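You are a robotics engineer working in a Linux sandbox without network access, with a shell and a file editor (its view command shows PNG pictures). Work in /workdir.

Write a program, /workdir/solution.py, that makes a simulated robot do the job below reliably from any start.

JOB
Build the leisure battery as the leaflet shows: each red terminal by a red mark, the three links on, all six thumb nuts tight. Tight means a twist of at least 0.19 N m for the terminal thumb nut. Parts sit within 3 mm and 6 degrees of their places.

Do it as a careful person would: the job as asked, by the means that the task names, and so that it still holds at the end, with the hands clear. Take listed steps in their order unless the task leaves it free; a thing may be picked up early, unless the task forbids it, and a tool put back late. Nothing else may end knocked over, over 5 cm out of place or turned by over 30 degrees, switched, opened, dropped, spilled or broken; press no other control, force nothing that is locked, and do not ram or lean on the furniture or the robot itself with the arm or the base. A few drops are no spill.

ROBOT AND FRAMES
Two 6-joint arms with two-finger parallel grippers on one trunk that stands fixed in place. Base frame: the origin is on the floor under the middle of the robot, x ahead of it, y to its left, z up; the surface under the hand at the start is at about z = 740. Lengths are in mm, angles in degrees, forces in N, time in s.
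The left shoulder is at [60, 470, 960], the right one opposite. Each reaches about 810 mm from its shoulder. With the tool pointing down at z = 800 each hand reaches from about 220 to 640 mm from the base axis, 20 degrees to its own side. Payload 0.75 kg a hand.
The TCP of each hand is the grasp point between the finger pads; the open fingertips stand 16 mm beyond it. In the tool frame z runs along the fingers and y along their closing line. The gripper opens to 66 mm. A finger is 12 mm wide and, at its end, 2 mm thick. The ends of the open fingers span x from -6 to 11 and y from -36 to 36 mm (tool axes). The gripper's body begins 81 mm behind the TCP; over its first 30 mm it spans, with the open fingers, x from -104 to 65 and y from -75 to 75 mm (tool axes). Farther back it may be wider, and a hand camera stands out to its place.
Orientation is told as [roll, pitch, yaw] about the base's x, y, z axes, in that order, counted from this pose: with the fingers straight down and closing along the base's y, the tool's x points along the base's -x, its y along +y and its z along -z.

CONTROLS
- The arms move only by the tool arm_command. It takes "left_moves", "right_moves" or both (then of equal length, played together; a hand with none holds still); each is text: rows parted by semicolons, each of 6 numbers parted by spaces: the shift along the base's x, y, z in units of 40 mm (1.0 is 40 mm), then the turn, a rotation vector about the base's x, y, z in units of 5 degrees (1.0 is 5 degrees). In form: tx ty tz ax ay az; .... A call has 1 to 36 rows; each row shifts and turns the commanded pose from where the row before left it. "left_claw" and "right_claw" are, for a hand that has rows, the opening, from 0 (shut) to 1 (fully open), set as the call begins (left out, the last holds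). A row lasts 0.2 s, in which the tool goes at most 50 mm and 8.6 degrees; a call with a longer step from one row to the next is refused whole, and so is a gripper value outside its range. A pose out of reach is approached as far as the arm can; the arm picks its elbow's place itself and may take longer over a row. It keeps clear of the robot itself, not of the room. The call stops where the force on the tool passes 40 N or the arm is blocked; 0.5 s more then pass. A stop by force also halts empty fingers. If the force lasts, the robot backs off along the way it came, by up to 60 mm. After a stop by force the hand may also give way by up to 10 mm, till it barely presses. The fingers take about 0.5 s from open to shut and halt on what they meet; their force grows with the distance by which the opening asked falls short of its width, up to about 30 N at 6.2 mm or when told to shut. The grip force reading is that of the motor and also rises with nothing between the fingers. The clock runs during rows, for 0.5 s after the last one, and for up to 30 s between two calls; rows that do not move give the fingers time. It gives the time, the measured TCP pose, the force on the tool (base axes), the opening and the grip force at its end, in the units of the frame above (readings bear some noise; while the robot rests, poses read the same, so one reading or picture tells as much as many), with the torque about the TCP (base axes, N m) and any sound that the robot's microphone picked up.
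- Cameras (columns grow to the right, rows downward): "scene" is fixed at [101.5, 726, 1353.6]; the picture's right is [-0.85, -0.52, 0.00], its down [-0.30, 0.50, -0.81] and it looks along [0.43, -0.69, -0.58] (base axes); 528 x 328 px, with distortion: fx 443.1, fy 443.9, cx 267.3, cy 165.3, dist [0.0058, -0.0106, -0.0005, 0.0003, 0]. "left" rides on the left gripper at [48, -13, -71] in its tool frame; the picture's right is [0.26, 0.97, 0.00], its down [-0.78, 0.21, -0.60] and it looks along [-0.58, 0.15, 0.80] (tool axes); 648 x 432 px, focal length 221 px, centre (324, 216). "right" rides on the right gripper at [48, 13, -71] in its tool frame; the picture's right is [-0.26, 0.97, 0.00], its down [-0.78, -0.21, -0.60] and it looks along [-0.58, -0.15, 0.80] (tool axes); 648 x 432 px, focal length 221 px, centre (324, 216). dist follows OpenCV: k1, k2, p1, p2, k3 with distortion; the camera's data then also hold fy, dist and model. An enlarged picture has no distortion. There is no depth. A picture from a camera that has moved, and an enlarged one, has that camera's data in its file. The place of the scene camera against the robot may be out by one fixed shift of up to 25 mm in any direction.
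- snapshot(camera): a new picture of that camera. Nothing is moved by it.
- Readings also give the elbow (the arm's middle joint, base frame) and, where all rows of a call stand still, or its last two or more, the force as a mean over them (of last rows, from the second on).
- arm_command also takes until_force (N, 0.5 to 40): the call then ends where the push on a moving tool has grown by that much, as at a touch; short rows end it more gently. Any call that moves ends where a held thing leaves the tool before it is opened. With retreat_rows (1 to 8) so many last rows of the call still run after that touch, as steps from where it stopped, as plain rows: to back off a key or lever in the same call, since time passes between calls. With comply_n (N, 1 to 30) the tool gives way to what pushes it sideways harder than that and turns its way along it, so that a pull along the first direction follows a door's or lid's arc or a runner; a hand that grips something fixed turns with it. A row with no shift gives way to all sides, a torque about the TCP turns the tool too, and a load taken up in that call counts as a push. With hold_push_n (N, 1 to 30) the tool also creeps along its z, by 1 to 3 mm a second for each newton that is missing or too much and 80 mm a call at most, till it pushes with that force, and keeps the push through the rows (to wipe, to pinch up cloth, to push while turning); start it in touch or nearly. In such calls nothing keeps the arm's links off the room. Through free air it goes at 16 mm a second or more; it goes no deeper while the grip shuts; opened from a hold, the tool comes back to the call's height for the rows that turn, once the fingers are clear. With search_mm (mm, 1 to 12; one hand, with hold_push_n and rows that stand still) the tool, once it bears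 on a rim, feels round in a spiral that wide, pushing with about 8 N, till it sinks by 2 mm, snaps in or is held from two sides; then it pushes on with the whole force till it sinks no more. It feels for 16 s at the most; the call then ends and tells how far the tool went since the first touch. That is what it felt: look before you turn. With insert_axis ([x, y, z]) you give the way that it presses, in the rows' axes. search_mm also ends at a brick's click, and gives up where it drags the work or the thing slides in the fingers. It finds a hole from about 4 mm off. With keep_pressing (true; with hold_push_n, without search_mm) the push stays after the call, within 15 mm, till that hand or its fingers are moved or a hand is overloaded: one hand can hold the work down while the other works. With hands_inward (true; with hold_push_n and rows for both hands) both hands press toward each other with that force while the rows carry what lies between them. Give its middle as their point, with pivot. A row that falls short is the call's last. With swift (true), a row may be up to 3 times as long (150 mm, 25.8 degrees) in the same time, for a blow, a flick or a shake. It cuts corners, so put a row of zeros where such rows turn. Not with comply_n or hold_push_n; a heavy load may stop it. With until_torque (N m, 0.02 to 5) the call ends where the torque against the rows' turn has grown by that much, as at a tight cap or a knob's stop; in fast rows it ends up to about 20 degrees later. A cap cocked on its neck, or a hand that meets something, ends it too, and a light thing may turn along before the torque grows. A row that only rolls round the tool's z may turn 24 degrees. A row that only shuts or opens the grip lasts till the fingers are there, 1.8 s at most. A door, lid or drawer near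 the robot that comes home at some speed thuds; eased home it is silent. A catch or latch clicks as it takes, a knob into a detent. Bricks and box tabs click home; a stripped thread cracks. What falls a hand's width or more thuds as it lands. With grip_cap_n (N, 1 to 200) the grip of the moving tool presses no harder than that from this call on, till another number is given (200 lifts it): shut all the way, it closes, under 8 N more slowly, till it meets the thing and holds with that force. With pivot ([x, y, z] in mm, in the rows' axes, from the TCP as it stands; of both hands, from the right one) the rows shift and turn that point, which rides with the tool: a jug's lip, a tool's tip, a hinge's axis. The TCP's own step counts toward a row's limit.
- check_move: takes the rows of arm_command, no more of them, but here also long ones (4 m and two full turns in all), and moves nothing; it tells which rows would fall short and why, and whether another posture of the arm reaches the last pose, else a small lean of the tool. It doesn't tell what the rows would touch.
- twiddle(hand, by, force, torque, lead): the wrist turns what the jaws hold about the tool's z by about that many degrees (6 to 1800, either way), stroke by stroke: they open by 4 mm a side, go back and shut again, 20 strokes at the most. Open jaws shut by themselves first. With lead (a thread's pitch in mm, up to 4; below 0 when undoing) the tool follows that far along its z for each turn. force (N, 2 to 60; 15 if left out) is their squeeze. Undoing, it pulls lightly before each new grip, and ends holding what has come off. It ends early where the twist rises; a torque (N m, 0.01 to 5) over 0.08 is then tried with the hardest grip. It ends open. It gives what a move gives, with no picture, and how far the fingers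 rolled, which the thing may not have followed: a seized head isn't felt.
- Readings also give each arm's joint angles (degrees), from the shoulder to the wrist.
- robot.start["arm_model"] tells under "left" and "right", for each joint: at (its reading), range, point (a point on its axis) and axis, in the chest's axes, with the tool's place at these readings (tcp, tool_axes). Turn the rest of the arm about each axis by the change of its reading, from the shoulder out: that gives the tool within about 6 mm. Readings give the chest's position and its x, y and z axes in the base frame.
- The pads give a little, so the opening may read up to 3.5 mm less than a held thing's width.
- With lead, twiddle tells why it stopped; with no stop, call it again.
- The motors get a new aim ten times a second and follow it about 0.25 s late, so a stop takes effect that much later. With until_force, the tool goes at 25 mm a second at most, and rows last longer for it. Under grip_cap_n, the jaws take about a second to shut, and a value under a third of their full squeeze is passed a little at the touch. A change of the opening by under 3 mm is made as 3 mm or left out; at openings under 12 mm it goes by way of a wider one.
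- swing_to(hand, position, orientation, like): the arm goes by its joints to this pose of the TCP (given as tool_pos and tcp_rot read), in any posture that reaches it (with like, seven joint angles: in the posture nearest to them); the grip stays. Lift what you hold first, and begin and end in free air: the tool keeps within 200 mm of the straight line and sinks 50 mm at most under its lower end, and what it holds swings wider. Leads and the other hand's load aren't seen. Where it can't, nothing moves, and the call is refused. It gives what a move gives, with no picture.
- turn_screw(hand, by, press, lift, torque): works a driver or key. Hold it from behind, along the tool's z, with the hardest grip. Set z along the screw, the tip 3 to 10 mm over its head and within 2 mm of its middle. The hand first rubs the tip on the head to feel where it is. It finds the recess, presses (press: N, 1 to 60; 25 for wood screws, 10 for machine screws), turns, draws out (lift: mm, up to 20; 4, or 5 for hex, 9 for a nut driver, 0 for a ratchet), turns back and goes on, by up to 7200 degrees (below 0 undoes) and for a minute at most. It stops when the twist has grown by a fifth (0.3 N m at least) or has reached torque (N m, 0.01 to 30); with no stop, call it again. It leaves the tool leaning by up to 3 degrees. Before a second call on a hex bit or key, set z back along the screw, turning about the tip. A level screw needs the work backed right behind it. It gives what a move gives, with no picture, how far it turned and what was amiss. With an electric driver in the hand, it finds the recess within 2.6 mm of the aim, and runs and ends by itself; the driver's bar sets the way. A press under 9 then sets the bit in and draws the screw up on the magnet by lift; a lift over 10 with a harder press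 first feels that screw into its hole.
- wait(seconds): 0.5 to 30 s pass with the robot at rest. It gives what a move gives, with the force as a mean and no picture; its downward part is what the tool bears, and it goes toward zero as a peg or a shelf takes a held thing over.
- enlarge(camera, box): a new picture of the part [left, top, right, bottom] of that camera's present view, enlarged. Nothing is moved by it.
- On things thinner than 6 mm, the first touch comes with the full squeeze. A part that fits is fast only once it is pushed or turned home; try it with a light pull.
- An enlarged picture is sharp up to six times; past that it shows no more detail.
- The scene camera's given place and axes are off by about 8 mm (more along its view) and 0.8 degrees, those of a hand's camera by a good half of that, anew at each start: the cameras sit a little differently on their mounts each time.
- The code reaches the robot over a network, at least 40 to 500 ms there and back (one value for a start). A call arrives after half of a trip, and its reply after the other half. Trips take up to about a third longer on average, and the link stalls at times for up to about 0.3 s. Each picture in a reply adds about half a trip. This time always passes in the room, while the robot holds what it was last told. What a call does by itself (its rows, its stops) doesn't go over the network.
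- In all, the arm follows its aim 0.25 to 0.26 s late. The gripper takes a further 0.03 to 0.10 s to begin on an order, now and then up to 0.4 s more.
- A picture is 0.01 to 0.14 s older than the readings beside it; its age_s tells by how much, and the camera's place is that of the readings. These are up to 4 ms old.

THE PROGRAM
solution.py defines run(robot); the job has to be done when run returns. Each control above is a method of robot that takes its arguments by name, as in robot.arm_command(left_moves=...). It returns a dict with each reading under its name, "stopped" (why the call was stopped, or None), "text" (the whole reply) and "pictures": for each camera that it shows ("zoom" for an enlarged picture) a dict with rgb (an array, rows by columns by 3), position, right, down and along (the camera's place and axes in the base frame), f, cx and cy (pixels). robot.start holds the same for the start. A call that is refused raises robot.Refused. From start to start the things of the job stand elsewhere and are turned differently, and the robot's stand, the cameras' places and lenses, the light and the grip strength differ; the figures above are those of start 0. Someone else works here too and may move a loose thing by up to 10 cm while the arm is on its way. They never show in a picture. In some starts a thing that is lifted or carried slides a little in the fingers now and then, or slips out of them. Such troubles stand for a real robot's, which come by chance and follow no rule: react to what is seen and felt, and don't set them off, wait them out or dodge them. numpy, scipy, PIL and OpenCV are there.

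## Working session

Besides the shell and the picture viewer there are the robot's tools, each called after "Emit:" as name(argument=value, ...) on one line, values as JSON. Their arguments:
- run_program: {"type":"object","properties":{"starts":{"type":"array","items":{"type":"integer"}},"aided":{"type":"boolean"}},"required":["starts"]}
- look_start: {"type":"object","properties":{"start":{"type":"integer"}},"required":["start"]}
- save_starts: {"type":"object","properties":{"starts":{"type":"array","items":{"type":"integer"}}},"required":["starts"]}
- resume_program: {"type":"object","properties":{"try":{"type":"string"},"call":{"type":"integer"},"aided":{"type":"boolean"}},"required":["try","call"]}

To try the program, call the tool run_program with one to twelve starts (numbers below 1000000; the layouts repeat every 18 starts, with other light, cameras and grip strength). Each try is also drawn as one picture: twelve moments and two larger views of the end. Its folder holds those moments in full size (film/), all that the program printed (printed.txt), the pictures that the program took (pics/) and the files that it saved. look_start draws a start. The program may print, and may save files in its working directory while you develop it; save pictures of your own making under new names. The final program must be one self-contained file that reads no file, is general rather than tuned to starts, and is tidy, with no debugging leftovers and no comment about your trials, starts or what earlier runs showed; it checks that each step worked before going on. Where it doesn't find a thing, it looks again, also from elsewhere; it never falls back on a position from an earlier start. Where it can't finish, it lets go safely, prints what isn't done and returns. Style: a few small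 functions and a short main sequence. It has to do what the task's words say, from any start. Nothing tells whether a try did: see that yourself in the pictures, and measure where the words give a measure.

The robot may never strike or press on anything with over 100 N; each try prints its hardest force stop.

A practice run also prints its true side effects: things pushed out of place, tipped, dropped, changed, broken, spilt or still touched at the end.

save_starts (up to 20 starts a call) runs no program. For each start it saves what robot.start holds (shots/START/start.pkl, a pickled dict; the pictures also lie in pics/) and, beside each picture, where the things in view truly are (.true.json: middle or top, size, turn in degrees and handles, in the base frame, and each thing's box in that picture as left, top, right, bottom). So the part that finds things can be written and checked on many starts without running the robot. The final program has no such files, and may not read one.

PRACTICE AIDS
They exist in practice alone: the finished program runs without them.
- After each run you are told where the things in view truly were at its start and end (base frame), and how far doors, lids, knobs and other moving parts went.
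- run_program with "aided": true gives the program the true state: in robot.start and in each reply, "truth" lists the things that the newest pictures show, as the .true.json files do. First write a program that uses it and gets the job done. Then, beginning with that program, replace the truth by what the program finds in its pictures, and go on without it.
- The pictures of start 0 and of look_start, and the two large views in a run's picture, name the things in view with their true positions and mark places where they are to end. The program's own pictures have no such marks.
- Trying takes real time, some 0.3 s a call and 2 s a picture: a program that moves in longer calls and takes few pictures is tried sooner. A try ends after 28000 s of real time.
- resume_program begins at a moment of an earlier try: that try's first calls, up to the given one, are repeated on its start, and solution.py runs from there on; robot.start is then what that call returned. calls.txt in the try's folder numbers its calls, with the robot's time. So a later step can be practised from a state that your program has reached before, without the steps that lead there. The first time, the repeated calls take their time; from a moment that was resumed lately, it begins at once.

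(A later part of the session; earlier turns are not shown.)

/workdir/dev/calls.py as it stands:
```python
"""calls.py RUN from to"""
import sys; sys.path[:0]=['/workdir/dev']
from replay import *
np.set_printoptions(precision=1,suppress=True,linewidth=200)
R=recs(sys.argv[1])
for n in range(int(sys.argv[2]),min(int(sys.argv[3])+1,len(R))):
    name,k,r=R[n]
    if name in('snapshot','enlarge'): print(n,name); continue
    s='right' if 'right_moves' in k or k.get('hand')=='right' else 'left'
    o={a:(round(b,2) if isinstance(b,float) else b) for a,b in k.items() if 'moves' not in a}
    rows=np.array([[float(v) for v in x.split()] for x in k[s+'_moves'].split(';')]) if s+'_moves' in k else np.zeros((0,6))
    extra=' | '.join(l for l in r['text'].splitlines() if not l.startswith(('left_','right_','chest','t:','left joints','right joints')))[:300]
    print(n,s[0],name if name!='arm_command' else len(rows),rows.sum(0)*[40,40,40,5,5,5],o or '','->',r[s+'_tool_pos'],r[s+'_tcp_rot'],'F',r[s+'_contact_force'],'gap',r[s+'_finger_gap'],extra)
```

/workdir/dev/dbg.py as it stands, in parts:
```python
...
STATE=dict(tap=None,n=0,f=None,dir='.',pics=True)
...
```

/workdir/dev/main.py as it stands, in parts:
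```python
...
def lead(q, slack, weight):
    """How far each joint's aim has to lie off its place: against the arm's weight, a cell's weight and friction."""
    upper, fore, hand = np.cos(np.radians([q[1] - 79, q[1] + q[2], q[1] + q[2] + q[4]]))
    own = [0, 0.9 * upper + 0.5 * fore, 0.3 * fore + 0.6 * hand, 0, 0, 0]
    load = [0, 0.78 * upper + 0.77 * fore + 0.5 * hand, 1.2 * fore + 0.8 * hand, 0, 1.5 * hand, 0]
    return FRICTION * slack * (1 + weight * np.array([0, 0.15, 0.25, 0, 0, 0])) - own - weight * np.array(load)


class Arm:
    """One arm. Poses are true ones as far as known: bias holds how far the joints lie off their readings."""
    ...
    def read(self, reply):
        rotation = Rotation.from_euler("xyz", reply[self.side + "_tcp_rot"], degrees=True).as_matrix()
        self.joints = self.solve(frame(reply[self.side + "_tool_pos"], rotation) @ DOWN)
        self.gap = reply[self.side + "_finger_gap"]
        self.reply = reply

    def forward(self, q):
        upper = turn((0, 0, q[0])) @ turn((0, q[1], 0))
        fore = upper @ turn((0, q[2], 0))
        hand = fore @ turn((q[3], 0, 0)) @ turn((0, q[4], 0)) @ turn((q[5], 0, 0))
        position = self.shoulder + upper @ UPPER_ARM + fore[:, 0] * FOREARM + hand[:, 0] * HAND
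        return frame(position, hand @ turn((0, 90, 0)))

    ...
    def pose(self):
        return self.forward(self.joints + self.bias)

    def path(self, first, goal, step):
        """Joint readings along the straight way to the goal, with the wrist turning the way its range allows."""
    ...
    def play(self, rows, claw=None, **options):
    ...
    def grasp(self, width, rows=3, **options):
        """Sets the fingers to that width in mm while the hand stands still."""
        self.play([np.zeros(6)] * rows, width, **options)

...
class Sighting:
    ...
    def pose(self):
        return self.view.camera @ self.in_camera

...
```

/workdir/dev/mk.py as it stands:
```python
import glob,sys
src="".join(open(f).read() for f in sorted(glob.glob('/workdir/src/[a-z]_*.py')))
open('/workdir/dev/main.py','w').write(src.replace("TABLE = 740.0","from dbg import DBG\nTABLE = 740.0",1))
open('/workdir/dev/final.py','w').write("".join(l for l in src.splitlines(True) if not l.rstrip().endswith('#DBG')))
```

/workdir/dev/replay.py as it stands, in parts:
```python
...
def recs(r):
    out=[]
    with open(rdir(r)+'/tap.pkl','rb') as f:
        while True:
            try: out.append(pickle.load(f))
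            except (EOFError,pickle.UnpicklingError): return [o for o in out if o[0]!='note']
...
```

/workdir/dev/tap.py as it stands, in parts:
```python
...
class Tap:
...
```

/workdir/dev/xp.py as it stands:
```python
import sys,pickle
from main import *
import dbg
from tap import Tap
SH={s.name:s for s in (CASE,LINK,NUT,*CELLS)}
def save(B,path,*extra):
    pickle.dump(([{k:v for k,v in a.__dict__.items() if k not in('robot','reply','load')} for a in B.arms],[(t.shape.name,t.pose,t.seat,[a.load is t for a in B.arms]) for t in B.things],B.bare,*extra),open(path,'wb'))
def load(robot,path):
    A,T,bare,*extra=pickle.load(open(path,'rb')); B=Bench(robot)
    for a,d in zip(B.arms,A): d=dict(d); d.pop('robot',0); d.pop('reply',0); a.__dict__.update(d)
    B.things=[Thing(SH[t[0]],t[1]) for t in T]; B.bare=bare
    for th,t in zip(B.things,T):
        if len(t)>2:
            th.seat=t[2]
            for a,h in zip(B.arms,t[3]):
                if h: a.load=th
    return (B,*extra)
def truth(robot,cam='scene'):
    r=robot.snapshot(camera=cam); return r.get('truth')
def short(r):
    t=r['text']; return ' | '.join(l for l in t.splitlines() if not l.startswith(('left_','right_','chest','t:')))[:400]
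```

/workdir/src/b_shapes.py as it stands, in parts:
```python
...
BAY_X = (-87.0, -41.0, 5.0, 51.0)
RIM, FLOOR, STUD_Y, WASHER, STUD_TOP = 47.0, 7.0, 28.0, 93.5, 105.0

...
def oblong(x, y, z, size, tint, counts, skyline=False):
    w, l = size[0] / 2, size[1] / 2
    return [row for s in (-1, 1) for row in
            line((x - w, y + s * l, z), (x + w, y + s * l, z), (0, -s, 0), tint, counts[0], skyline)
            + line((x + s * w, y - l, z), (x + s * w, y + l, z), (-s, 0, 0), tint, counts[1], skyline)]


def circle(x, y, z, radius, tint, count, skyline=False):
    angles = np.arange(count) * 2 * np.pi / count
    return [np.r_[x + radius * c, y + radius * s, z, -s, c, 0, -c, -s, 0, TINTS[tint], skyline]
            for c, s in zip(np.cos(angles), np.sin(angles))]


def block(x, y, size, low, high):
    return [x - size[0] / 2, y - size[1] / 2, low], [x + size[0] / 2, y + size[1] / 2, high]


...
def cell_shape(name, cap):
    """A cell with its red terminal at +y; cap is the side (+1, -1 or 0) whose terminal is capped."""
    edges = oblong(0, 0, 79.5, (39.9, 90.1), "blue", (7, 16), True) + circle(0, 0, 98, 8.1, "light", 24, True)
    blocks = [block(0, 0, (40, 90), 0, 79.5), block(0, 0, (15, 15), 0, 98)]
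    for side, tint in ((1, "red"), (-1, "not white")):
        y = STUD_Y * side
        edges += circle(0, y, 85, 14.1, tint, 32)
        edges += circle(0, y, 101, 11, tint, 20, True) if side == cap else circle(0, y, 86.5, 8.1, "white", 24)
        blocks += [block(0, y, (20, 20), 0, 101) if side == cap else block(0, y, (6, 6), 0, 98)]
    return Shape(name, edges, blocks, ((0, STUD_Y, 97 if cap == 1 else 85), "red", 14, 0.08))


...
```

View /workdir/tmp/s.png

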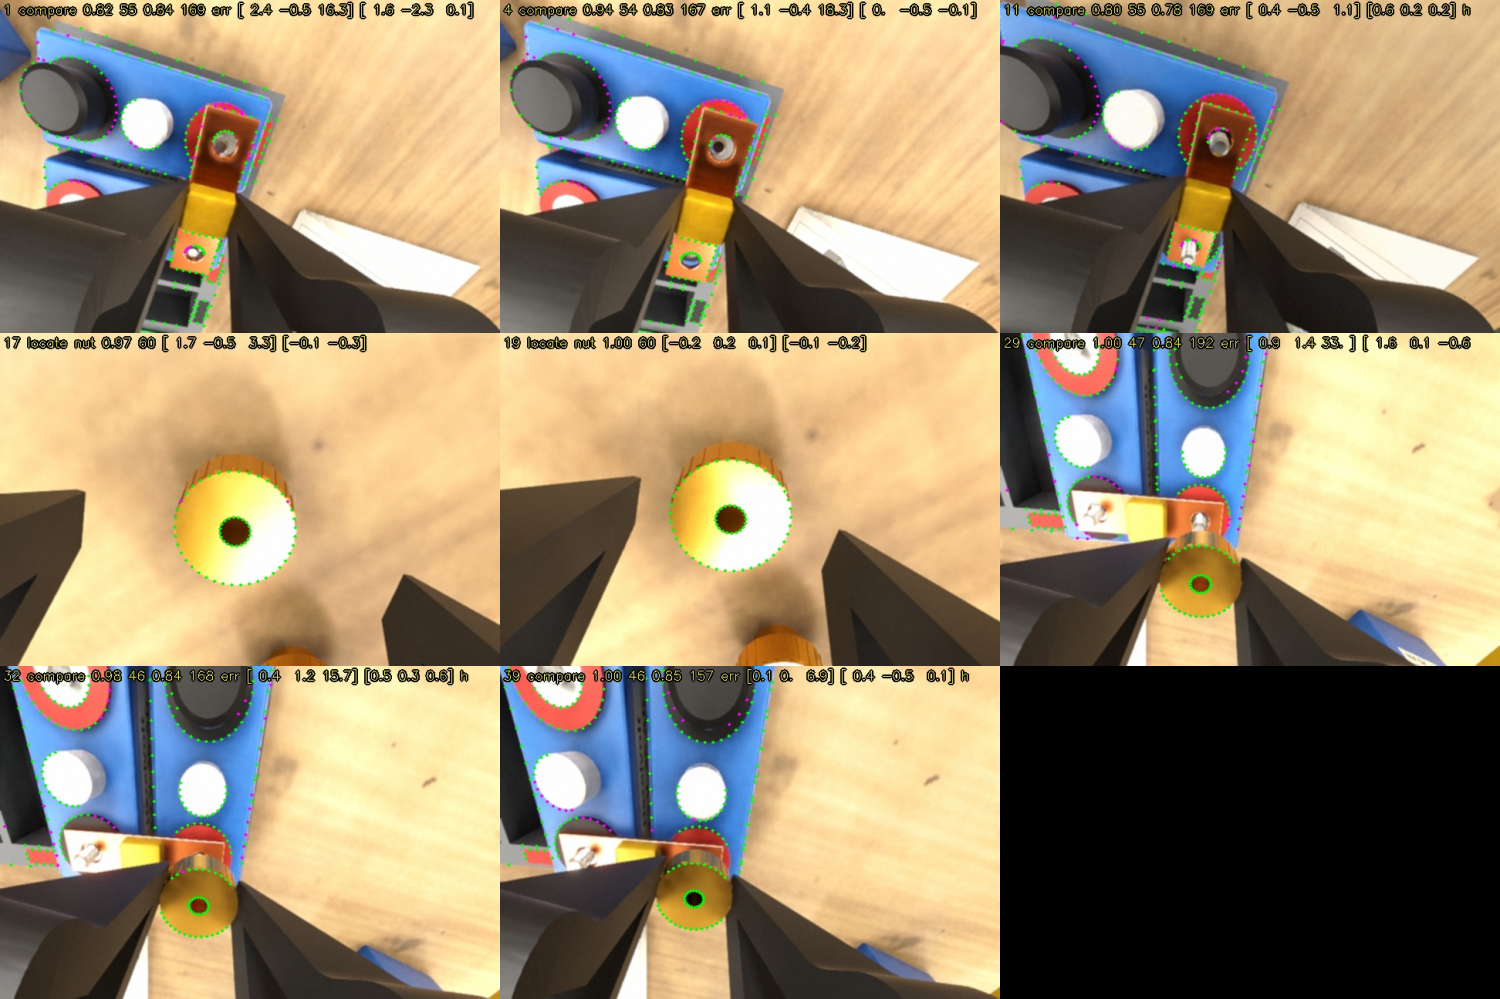

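```bash
cd /workdir; python3 - <<'E'
import sys; sys.path[:0]=['/workdir/dev']
from replay import *
R=recs(22)
for n in (41,43,45):
    name,k,r=R[n]; print(k,[x for x in r if not x.startswith(('left_','right_','chest'))]); print('\n'.join(l for l in r['text'].splitlines() if not l.startswith(('right','chest','left_joint','left_elbow'))) ); print(r['stopped'])
print([t for t in R[46][2]['truth'] if 'link'==t['name'][-4:]][0])
E
```

```text
{'hand': 'left', 'by': 360, 'lead': 1.0, 'torque': 0.3} ['stopped', 'text', 't', 'stops so far', 'fingers rolled', 'strokes', 'truth', 'pictures']
t: 730.6
left_tool_pos: [506.5, 323.6, 865.4]
left_tcp_rot: [-3.1, -1.2, -0.9]
left_contact_force: [0.2, -1.3, -0.4]
left_mean force: [0.02, -0.11, -0.53]
left_wrist_torque: [-0.05, -0.1, -0.01]
left_finger_gap: 65.9
left_gripper_force: 0.0
stops so far: 2, the hardest at 42 N
fingers rolled: 360.0
strokes: 4
None
{'hand': 'left', 'by': 1440, 'lead': 1.0, 'torque': 0.3} ['stopped', 'text', 't', 'stops so far', 'fingers rolled', 'strokes', 'truth', 'pictures']
t: 796.8
left_tool_pos: [505.1, 323.7, 862.5]
left_tcp_rot: [3.6, 0.4, -168.9]
left_contact_force: [-2.9, 0.7, -0.1]
left_mean force: [-2.78, 0.72, -0.92]
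left_wrist_torque: [-0.02, -0.12, -0.02]
left_finger_gap: 38.5
left_gripper_force: 0.1
stops so far: 2, the hardest at 42 N
fingers rolled: 1070.0
strokes: 7
None
{'hand': 'left', 'by': 1440, 'lead': 1.0, 'torque': 0.3} ['stopped', 'text', 't', 'stops so far', 'fingers rolled', 'strokes', 'truth', 'pictures']
t: 858.5
left_tool_pos: [505.9, 324.9, 862.7]
left_tcp_rot: [3.5, 0.3, -166.7]
left_contact_force: [-0.8, 0.4, 0.3]
left_mean force: [-0.79, -0.01, 0.29]
left_wrist_torque: [0.02, 0.16, 0.0]
left_finger_gap: 58.3
left_gripper_force: 0.1
stops so far: 2, the hardest at 42 N
fingers rolled: 720.0
strokes: 5
None
{'name': 'copper cell link', 'centre': [510.0, 302.0, 837.0], 'size': [66.0, 18.0, 13.0], 'yaw': -77.0, 'tilt': 0, 'foot_top_z': [831.0, 844.0]}
```

```bash
cd /workdir; cat > solution.py <<'E'
import sys,pickle; sys.path[:0]=['/workdir/dev']
from xp import *
def run(robot):
    robot=dbg.STATE['tap']=Tap(robot); L=Arm(robot,'left')
    def tr():
        return [(x['centre'],x['yaw']) for x in truth(robot) if 'nut' in x['name'] and x['centre'][2]>780 or 'case' in x['name']]
    for k in range(2):
        r=robot.twiddle(hand='left',by=1440,lead=1.0,torque=0.3); L.read(r); print(r['t'],short(r),r['left_tcp_rot'],r['left_finger_gap'],tr())
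    def roll(a,n=1,**k):
        z=L.pose[:3,2]; L.play([np.r_[0,0,0,z*a/5/n]]*n+[np.zeros(6)]*2,**k); r=L.reply
        print(a,'j5 %.1f'%L.joints[5],'T',r['left_wrist_torque'][2],r['left_gripper_force'],r['stopped'] or '',tr() if abs(a)>5 else '')
    L.grasp(36); roll(-60,4); roll(2);roll(-2); L.grasp(0); print(tr())
    for k in range(6): roll(0.5)
    for k in range(14): roll(-0.5)
    roll(-10,2); roll(-10,2); roll(-10,2)
    for k in range(6): roll(6,2)
    for k in range(6): roll(-6,2)
E
```

```text
(no output)
```

Emit:
resume_program(try="022_start5", call=460, aided=true)

```text
start 5: the program ran to its end; ended at 1032 s after 61 calls; force stops 0; side effects: none; picture: runs/023_start5/film.png
truly, at the start (base frame, mm): cell case middle [500.0, 233.0, 764.0], turned -78.0 degrees; minus end cell middle [430.0, 565.0, 791.0], turned -95.0 degrees; link cell middle [342.0, 462.0, 789.0], turned -118.0 degrees; link cell middle [341.0, 284.0, 789.0], turned -36.0 degrees; plus end cell middle [603.0, 540.0, 791.0], turned -11.0 degrees; copper cell link middle [349.0, 178.0, 746.0], turned -52.0 degrees; copper cell link middle [479.0, 47.0, 746.0], turned -95.0 degrees; copper cell link middle [545.0, 8.0, 746.0], turned -105.0 degrees; terminal thumb nut middle [267.0, -125.0, 751.0], turned -123.0 degrees; terminal thumb nut middle [333.0, -85.0, 751.0], turned -7.0 degrees; terminal thumb nut middle [363.0, 5.0, 751.0], turned -109.0 degrees; terminal thumb nut middle [415.0, -13.0, 751.0], turned -55.0 degrees; terminal thumb nut middle [525.0, -141.0, 751.0], turned 28.0 degrees; terminal thumb nut middle [488.0, -23.0, 751.0], turned 12.0 degrees; large burner lid middle [380.0, -240.0, 747.0], turned -90.0 degrees; small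 burner crown middle [366.0, -327.0, 750.0], turned -130.0 degrees
truly, at the end (base frame, mm): cell case middle [497.0, 233.0, 764.0], turned -78.0 degrees; minus end cell middle [480.0, 318.0, 798.0], turned -78.0 degrees; link cell middle [489.0, 273.0, 796.0], turned 102.0 degrees; link cell middle [341.0, 285.0, 789.0], turned -37.0 degrees; plus end cell middle [603.0, 540.0, 791.0], turned -11.0 degrees; copper cell link middle [511.0, 300.0, 837.0], turned -77.0 degrees; copper cell link middle [479.0, 47.0, 746.0], turned -95.0 degrees; copper cell link middle [545.0, 8.0, 746.0], turned -105.0 degrees; terminal thumb nut middle [267.0, -125.0, 751.0], turned -123.0 degrees; terminal thumb nut middle [333.0, -85.0, 751.0], turned -7.0 degrees; terminal thumb nut middle [507.0, 324.0, 845.0], turned -69.0 degrees; terminal thumb nut middle [415.0, -13.0, 751.0], turned -55.0 degrees; terminal thumb nut middle [525.0, -141.0, 751.0], turned 28.0 degrees; terminal thumb nut middle [488.0, -23.0, 751.0], turned 12.0 degrees; battery leaflet middle [726.0, 107.0, 873.0], turned -81.0 degrees; small burner crown middle [366.0, -327.0, 750.0], turned -130.0 degrees
957.1 stops so far: 2, the hardest at 42 N | fingers rolled: 410.0 | strokes: 4 | stopped: the grip shut on nothing [4.0, 1.3, -163.1] 0.0 [([497.0, 233.0, 764.0], -78.0), ([506.0, 324.0, 845.0], -69.0)]
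960.0 stops so far: 2, the hardest at 42 N | fingers rolled: 0.0 | strokes: 0 | stopped: the jaws are shut, and hold nothing [4.0, 1.2, -163.1] 0.0 [([497.0, 233.0, 764.0], -78.0), ([506.0, 324.0, 845.0], -69.0)]
-60 j5 87.2 T -0.02 0.0  [([497.0, 233.0, 764.0], -78.0), ([506.0, 323.0, 845.0], -69.0)]
2 j5 89.0 T -0.07 0.0  
-2 j5 87.3 T 0.0 0.4  
[([497.0, 233.0, 764.0], -79.0), ([507.0, 323.0, 845.0], -70.0)]
0.5 j5 87.3 T -0.01 25.1  
0.5 j5 88.2 T 0.0 25.1  
0.5 j5 88.2 T 0.01 25.1  
0.5 j5 88.9 T -0.03 25.2  
0.5 j5 89.3 T -0.02 25.2  
0.5 j5 89.8 T -0.01 24.2  
-0.5 j5 89.7 T 0.01 25.3  
-0.5 j5 89.1 T 0.0 25.2  
-0.5 j5 88.4 T 0.0 25.1  
-0.5 j5 87.6 T 0.01 24.9  
-0.5 j5 87.6 T 0.01 25.3  
-0.5 j5 87.4 T -0.04 24.9  
-0.5 j5 86.4 T 0.01 24.9  
-0.5 j5 85.9 T 0.03 25.3  
-0.5 j5 85.4 T 0.01 25.2  
-0.5 j5 84.8 T -0.02 24.6  
-0.5 j5 84.8 T 0.01 25.3  
-0.5 j5 84.2 T -0.01 25.4  
-0.5 j5 83.7 T 0.01 25.1  
-0.5 j5 83.2 T 0.02 25.2  
-10 j5 73.0 T 0.02 24.8  [([497.0, 233.0, 764.0], -78.0), ([507.0, 323.0, 845.0], -69.0)]
-10 j5 62.6 T 0.0 25.4  [([497.0, 233.0, 764.0], -78.0), ([507.0, 323.0, 845.0], -69.0)]
-10 j5 52.8 T -0.01 24.9  [([497.0, 233.0, 764.0], -78.0), ([507.0, 323.0, 845.0], -69.0)]
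6 j5 58.3 T -0.02 24.5  [([497.0, 233.0, 764.0], -78.0), ([507.0, 323.0, 845.0], -69.0)]
6 j5 64.2 T -0.01 25.8  [([497.0, 233.0, 764.0], -78.0), ([507.0, 323.0, 845.0], -69.0)]
6 j5 70.3 T -0.04 25.1  [([497.0, 233.0, 764.0], -78.0), ([507.0, 323.0, 845.0], -69.0)]
6 j5 76.4 T 0.0 25.1  [([497.0, 233.0, 764.0], -78.0), ([507.0, 323.0, 845.0], -69.0)]
6 j5 82.3 T 0.03 25.9  [([497.0, 233.0, 764.0], -78.0), ([507.0, 324.0, 845.0], -69.0)]
6 j5 88.5 T 0.04 24.8  [([497.0, 233.0, 764.0], -78.0), ([507.0, 324.0, 845.0], -69.0)]
-6 j5 83.3 T -0.02 24.8  [([497.0, 233.0, 764.0], -78.0), ([507.0, 324.0, 845.0], -69.0)]
-6 j5 77.4 T -0.04 24.7  [([497.0, 233.0, 764.0], -78.0), ([507.0, 324.0, 845.0], -69.0)]
-6 j5 71.1 T -0.02 25.0  [([497.0, 233.0, 764.0], -78.0), ([507.0, 324.0, 845.0], -69.0)]
-6 j5 64.8 T 0.0 24.6  [([497.0, 233.0, 764.0], -78.0), ([507.0, 324.0, 845.0], -69.0)]
-6 j5 58.9 T -0.04 25.3  [([497.0, 233.0, 764.0], -78.0), ([507.0, 324.0, 845.0], -69.0)]
-6 j5 52.2 T 0.05 24.9  [([497.0, 233.0, 764.0], -78.0), ([507.0, 324.0, 845.0], -69.0)]
```

```bash
cd /workdir; python3 dev/calls.py 23 1 1 | cut -c1-200; python3 dev/calls.py 22 38 38 | cut -c1-200; python3 - <<'E'
p='src/b_shapes.py'; s=open(p).read()
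s=s.replace("47.0, 7.0, 28.0, 93.5, 105.0","44.0, 7.0, 28.0, 91.0, 105.0").replace("RIM + 2","RIM + 3")
s=s.replace('oblong(0, 0, 79.5, (39.9, 90.1)','oblong(0, 0, 77, (39.9, 90.1)').replace('circle(0, 0, 98, 8.1','circle(0, 0, 95.5, 8.1')
s=s.replace("(40, 90), 0, 79.5), block(0, 0, (15, 15), 0, 98)","(40, 90), 0, 77), block(0, 0, (15, 15), 0, 95.5)")
s=s.replace("circle(0, y, 85,","circle(0, y, 82.5,").replace("circle(0, y, 101, 11","circle(0, y, 98.5, 11").replace("circle(0, y, 86.5,","circle(0, y, 84,")
s=s.replace("(20, 20), 0, 101) if","(20, 20), 0, 98.5) if").replace("97 if cap == 1 else 85","95 if cap == 1 else 82.5")
open(p,'w').write(s)
E
cat > solution.py <<'E'
import sys,pickle; sys.path[:0]=['/workdir/dev']
from xp import *
def run(robot):
    robot=dbg.STATE['tap']=Tap(robot); B,seat=load(robot,'/workdir/tmp/state3.pkl'); L,R=B.arms
    def tr():
        return [(x['centre'],x['yaw']) for x in truth(robot) if 'nut' in x['name'] and x['centre'][2]>780]
    def show(tag):
        r=L.reply; print(tag,'t',r['t'],L.pose[:3,3].round(1),'j5 %.1f'%L.joints[5],'T',r['left_wrist_torque'][2],'F',r['left_contact_force'],L.gap,r['left_gripper_force'],(r['stopped'] or '')[:90])
    def roll(a,rate=23,drop=0,**k):
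        n=int(np.ceil(abs(a)/rate)); z=L.forward(L.joints+lead(L.joints,L.slack,0))[:3,2]
        return L.play([np.r_[z*drop/40/n,z*a/5/n]]*n+[np.zeros(6)],**k)
    show('start'); print(tr())
    for k in range(11):
        a=165-L.joints[5]
        try: st=roll(a,drop=a/360,until_torque=0.15,grip_cap_n=15)
        except robot.Refused as e: print(e); st=roll(a,until_torque=0.15,grip_cap_n=15)
        show('turn'); print(tr())
        if st: break
        L.grasp(33,1); roll(-165-L.joints[5]); show(' back'); L.grasp(0,1)
    print(robot.n)
    L.grasp(33,1); roll(-L.joints[5]); L.grasp(0,1,grip_cap_n=200); show('hard'); print(tr())
    for k in range(12): roll(1.5); show('+1.5')
    print(tr())
E
python3 dev/mk.py; sed -n '450,456p' runs/022_start5/calls.txt
```

```text
1 l twiddle [0. 0. 0. 0. 0. 0.] {'hand': 'left', 'by': 1440, 'lead': 1.0, 'torque': 0.3} -> [521.9, 323.8, 870.9] [4.0, 1.3, -163.1] F [-0.5, 0.4, -0.8] gap 0.0 stops so far: 2, the hardest at 42 N | 
38 l 3 [ 0.3  1.2 -2.1  0.3 -0.1  0. ]  -> [507.9, 325.1, 868.3] [-3.6, -1.3, -1.8] F [-6.0, 0.5, 9.4] gap 24.1 stops so far: 2, the hardest at 42 N
450 688.0 s arm_command
451 689.4 s arm_command
452 690.9 s arm_command
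453 691.2 s enlarge
454 691.8 s snapshot
455 730.6 s twiddle
456 731.0 s snapshot
```

Emit:
resume_program(try="022_start5", call=453, aided=true)

```text
start 5: the program ran to its end; ended at 749 s after 35 calls; force stops 0; side effects: leisure nut is still touched; picture: runs/024_start5/film.png
truly, at the start (base frame, mm): cell case middle [500.0, 233.0, 764.0], turned -78.0 degrees; minus end cell middle [430.0, 565.0, 791.0], turned -95.0 degrees; link cell middle [342.0, 462.0, 789.0], turned -118.0 degrees; link cell middle [341.0, 284.0, 789.0], turned -36.0 degrees; plus end cell middle [603.0, 540.0, 791.0], turned -11.0 degrees; copper cell link middle [349.0, 178.0, 746.0], turned -52.0 degrees; copper cell link middle [479.0, 47.0, 746.0], turned -95.0 degrees; copper cell link middle [545.0, 8.0, 746.0], turned -105.0 degrees; terminal thumb nut middle [267.0, -125.0, 751.0], turned -123.0 degrees; terminal thumb nut middle [333.0, -85.0, 751.0], turned -7.0 degrees; terminal thumb nut middle [363.0, 5.0, 751.0], turned -109.0 degrees; terminal thumb nut middle [415.0, -13.0, 751.0], turned -55.0 degrees; terminal thumb nut middle [525.0, -141.0, 751.0], turned 28.0 degrees; terminal thumb nut middle [488.0, -23.0, 751.0], turned 12.0 degrees; large burner lid middle [380.0, -240.0, 747.0], turned -90.0 degrees; small burner crown middle [366.0, -327.0, 750.0], turned -130.0 degrees
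truly, at the end (base frame, mm): cell case middle [409.0, 300.0, 764.0], turned -153.0 degrees; minus end cell middle [487.0, 340.0, 798.0], turned -153.0 degrees; link cell middle [444.0, 319.0, 796.0], turned 27.0 degrees; link cell middle [334.0, 175.0, 789.0], turned -72.0 degrees; plus end cell middle [603.0, 554.0, 791.0], turned -14.0 degrees; copper cell link middle [478.0, 306.0, 838.0], turned -153.0 degrees; copper cell link middle [479.0, 47.0, 746.0], turned -95.0 degrees; copper cell link middle [545.0, 8.0, 746.0], turned -105.0 degrees; terminal thumb nut middle [267.0, -125.0, 751.0], turned -123.0 degrees; terminal thumb nut middle [333.0, -85.0, 751.0], turned -7.0 degrees; terminal thumb nut middle [500.0, 316.0, 849.0], turned 115.0 degrees; terminal thumb nut middle [415.0, -13.0, 751.0], turned -55.0 degrees; terminal thumb nut middle [525.0, -141.0, 751.0], turned 28.0 degrees; terminal thumb nut middle [488.0, -23.0, 751.0], turned 12.0 degrees; small burner crown middle [366.0, -327.0, 750.0], turned -130.0 degrees; battery leaflet middle [800.0, 110.0, 873.0], turned -95.0 degrees
start t 691.2 [505.4 333.2 880.3] j5 -13.7 T 0.01 F [-5.4, -0.3, 8.8] 24.1 33.1 
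[([507.0, 326.0, 851.0], -62.0)]
turn t 694.6 [504.2 331.1 869.8] j5 165.3 T 0.05 F [-9.1, 1.6, 7.2] 24.5 16.5 
[([508.0, 325.0, 850.0], 121.0)]
 back t 700.8 [505.4 335.5 862.7] j5 -164.5 T -0.02 F [0.2, -0.8, 0.5] 33.5 0.5 
turn t 706.5 [504.3 330.7 861.3] j5 164.4 T 0.05 F [2.2, -2.8, 4.6] 23.8 12.8 
[([508.0, 325.0, 850.0], -161.0)]
 back t 712.3 [504.6 336.1 857.9] j5 -163.8 T -0.1 F [0.3, 0.0, 2.8] 33.1 1.0 
turn t 718.0 [504.1 330.8 856. ] j5 162.7 T 0.21 F [2.0, -3.0, 2.2] 21.6 14.1 
[([508.0, 325.0, 849.0], -69.0)]
 back t 723.7 [503.4 324.1 860.2] j5 -160.2 T -0.54 F [-1.6, -2.6, 5.5] 34.2 2.1 
turn t 728.1 [506.4 327.8 859. ] j5 -74.0 T -0.6 F [-0.8, 2.0, 0.6] 21.6 14.6 stopped in row 5 (left hand): the torque grew by the amount asked; the commanded pose is n
[([503.0, 310.0, 851.0], 134.0)]
18
hard t 733.0 [503.1 319.7 860.7] j5 -1.4 T 0.01 F [-2.0, -0.6, 0.5] 24.1 33.4 
[([499.0, 315.0, 849.0], 135.0)]
+1.5 t 734.8 [503.1 319.7 860.7] j5 -0.1 T 0.03 F [0.9, -2.0, 3.2] 23.8 33.2 
+1.5 t 736.1 [503.3 319.5 860.7] j5 1.8 T 0.02 F [1.7, -1.5, 4.1] 23.8 33.0 
+1.5 t 737.3 [503.3 319.6 860.8] j5 2.7 T 0.09 F [-3.9, -0.9, 0.9] 23.8 32.5 
+1.5 t 738.7 [503.5 319.6 860.9] j5 4.6 T 0.02 F [-2.5, -1.5, 1.3] 23.8 33.2 
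+1.5 t 740.0 [503.5 319.7 861. ] j5 6.0 T 0.05 F [-1.4, -2.5, 0.4] 23.8 32.7 
+1.5 t 741.2 [503.5 319.6 861. ] j5 7.4 T 0.06 F [-1.3, -1.6, 0.5] 23.8 33.0 
+1.5 t 742.5 [503.6 319.5 861. ] j5 9.3 T 0.04 F [1.3, -2.0, 3.7] 23.8 33.0 
+1.5 t 743.7 [503.5 319.4 861. ] j5 10.2 T 0.07 F [-1.1, -1.6, 1.2] 23.8 32.9 
+1.5 t 744.9 [503.5 319.3 860.9] j5 12.1 T 0.0 F [-0.6, -1.1, 5.1] 23.8 33.2 
+1.5 t 746.2 [503.5 318.9 860.8] j5 13.4 T 0.07 F [-1.7, -1.4, 4.1] 23.8 32.9 
+1.5 t 747.5 [503.4 318.8 860.8] j5 15.0 T 0.11 F [-1.9, -1.3, 1.5] 23.8 32.7 
+1.5 t 748.7 [503.4 318.7 860.8] j5 16.5 T 0.01 F [1.8, -2.4, 3.9] 23.8 32.9 
[([500.0, 316.0, 849.0], 115.0)]
```

```bash
cd /workdir; ls; ls src dev runs | head -100; wc -l src/*.py; cat solution.py
```

```text
dev
pics
runs
shots
solution.py
src
start0
tmp
dev:
__pycache__
calls.py
data.py
dbg.py
final.py
fit0.py
fit1.py
fit2.py
lay.py
lib.py
main.py
mk.py
ov.py
replay.py
sheet.py
tap.py
vis.py
xp.py

runs:
002_start0
003_start0
004_start12
005_start0
006_start0
007_start0
008_start0
009_start0
010_start1
010_start6
011_start11
011_start12
011_start13
011_start15
011_start3
011_start5
011_start7
012_start5
013_start5
014_start5
015_start5
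016_start5
017_start5
018_start5
019_start5
020_start5
021_start5
022_start5
023_start5
024_start5

src:
__pycache__
a_motion.py
b_shapes.py
c_vision.py
d_bench.py
e_hands.py
f_build.py
  182 src/a_motion.py
  105 src/b_shapes.py
  299 src/c_vision.py
  125 src/d_bench.py
   69 src/e_hands.py
   37 src/f_build.py
  817 total
import sys,pickle; sys.path[:0]=['/workdir/dev']
from xp import *
def run(robot):
    robot=dbg.STATE['tap']=Tap(robot); B,seat=load(robot,'/workdir/tmp/state3.pkl'); L,R=B.arms
    def tr():
        return [(x['centre'],x['yaw']) for x in truth(robot) if 'nut' in x['name'] and x['centre'][2]>780]
    def show(tag):
        r=L.reply; print(tag,'t',r['t'],L.pose[:3,3].round(1),'j5 %.1f'%L.joints[5],'T',r['left_wrist_torque'][2],'F',r['left_contact_force'],L.gap,r['left_gripper_force'],(r['stopped'] or '')[:90])
    def roll(a,rate=23,drop=0,**k):
        n=int(np.ceil(abs(a)/rate)); z=L.forward(L.joints+lead(L.joints,L.slack,0))[:3,2]
        return L.play([np.r_[z*drop/40/n,z*a/5/n]]*n+[np.zeros(6)],**k)
    show('start'); print(tr())
    for k in range(11):
        a=165-L.joints[5]
        try: st=roll(a,drop=a/360,until_torque=0.15,grip_cap_n=15)
        except robot.Refused as e: print(e); st=roll(a,until_torque=0.15,grip_cap_n=15)
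        show('turn'); print(tr())
        if st: break
        L.grasp(33,1); roll(-165-L.joints[5]); show(' back'); L.grasp(0,1)
    print(robot.n)
    L.grasp(33,1); roll(-L.joints[5]); L.grasp(0,1,grip_cap_n=200); show('hard'); print(tr())
    for k in range(12): roll(1.5); show('+1.5')
    print(tr())
```

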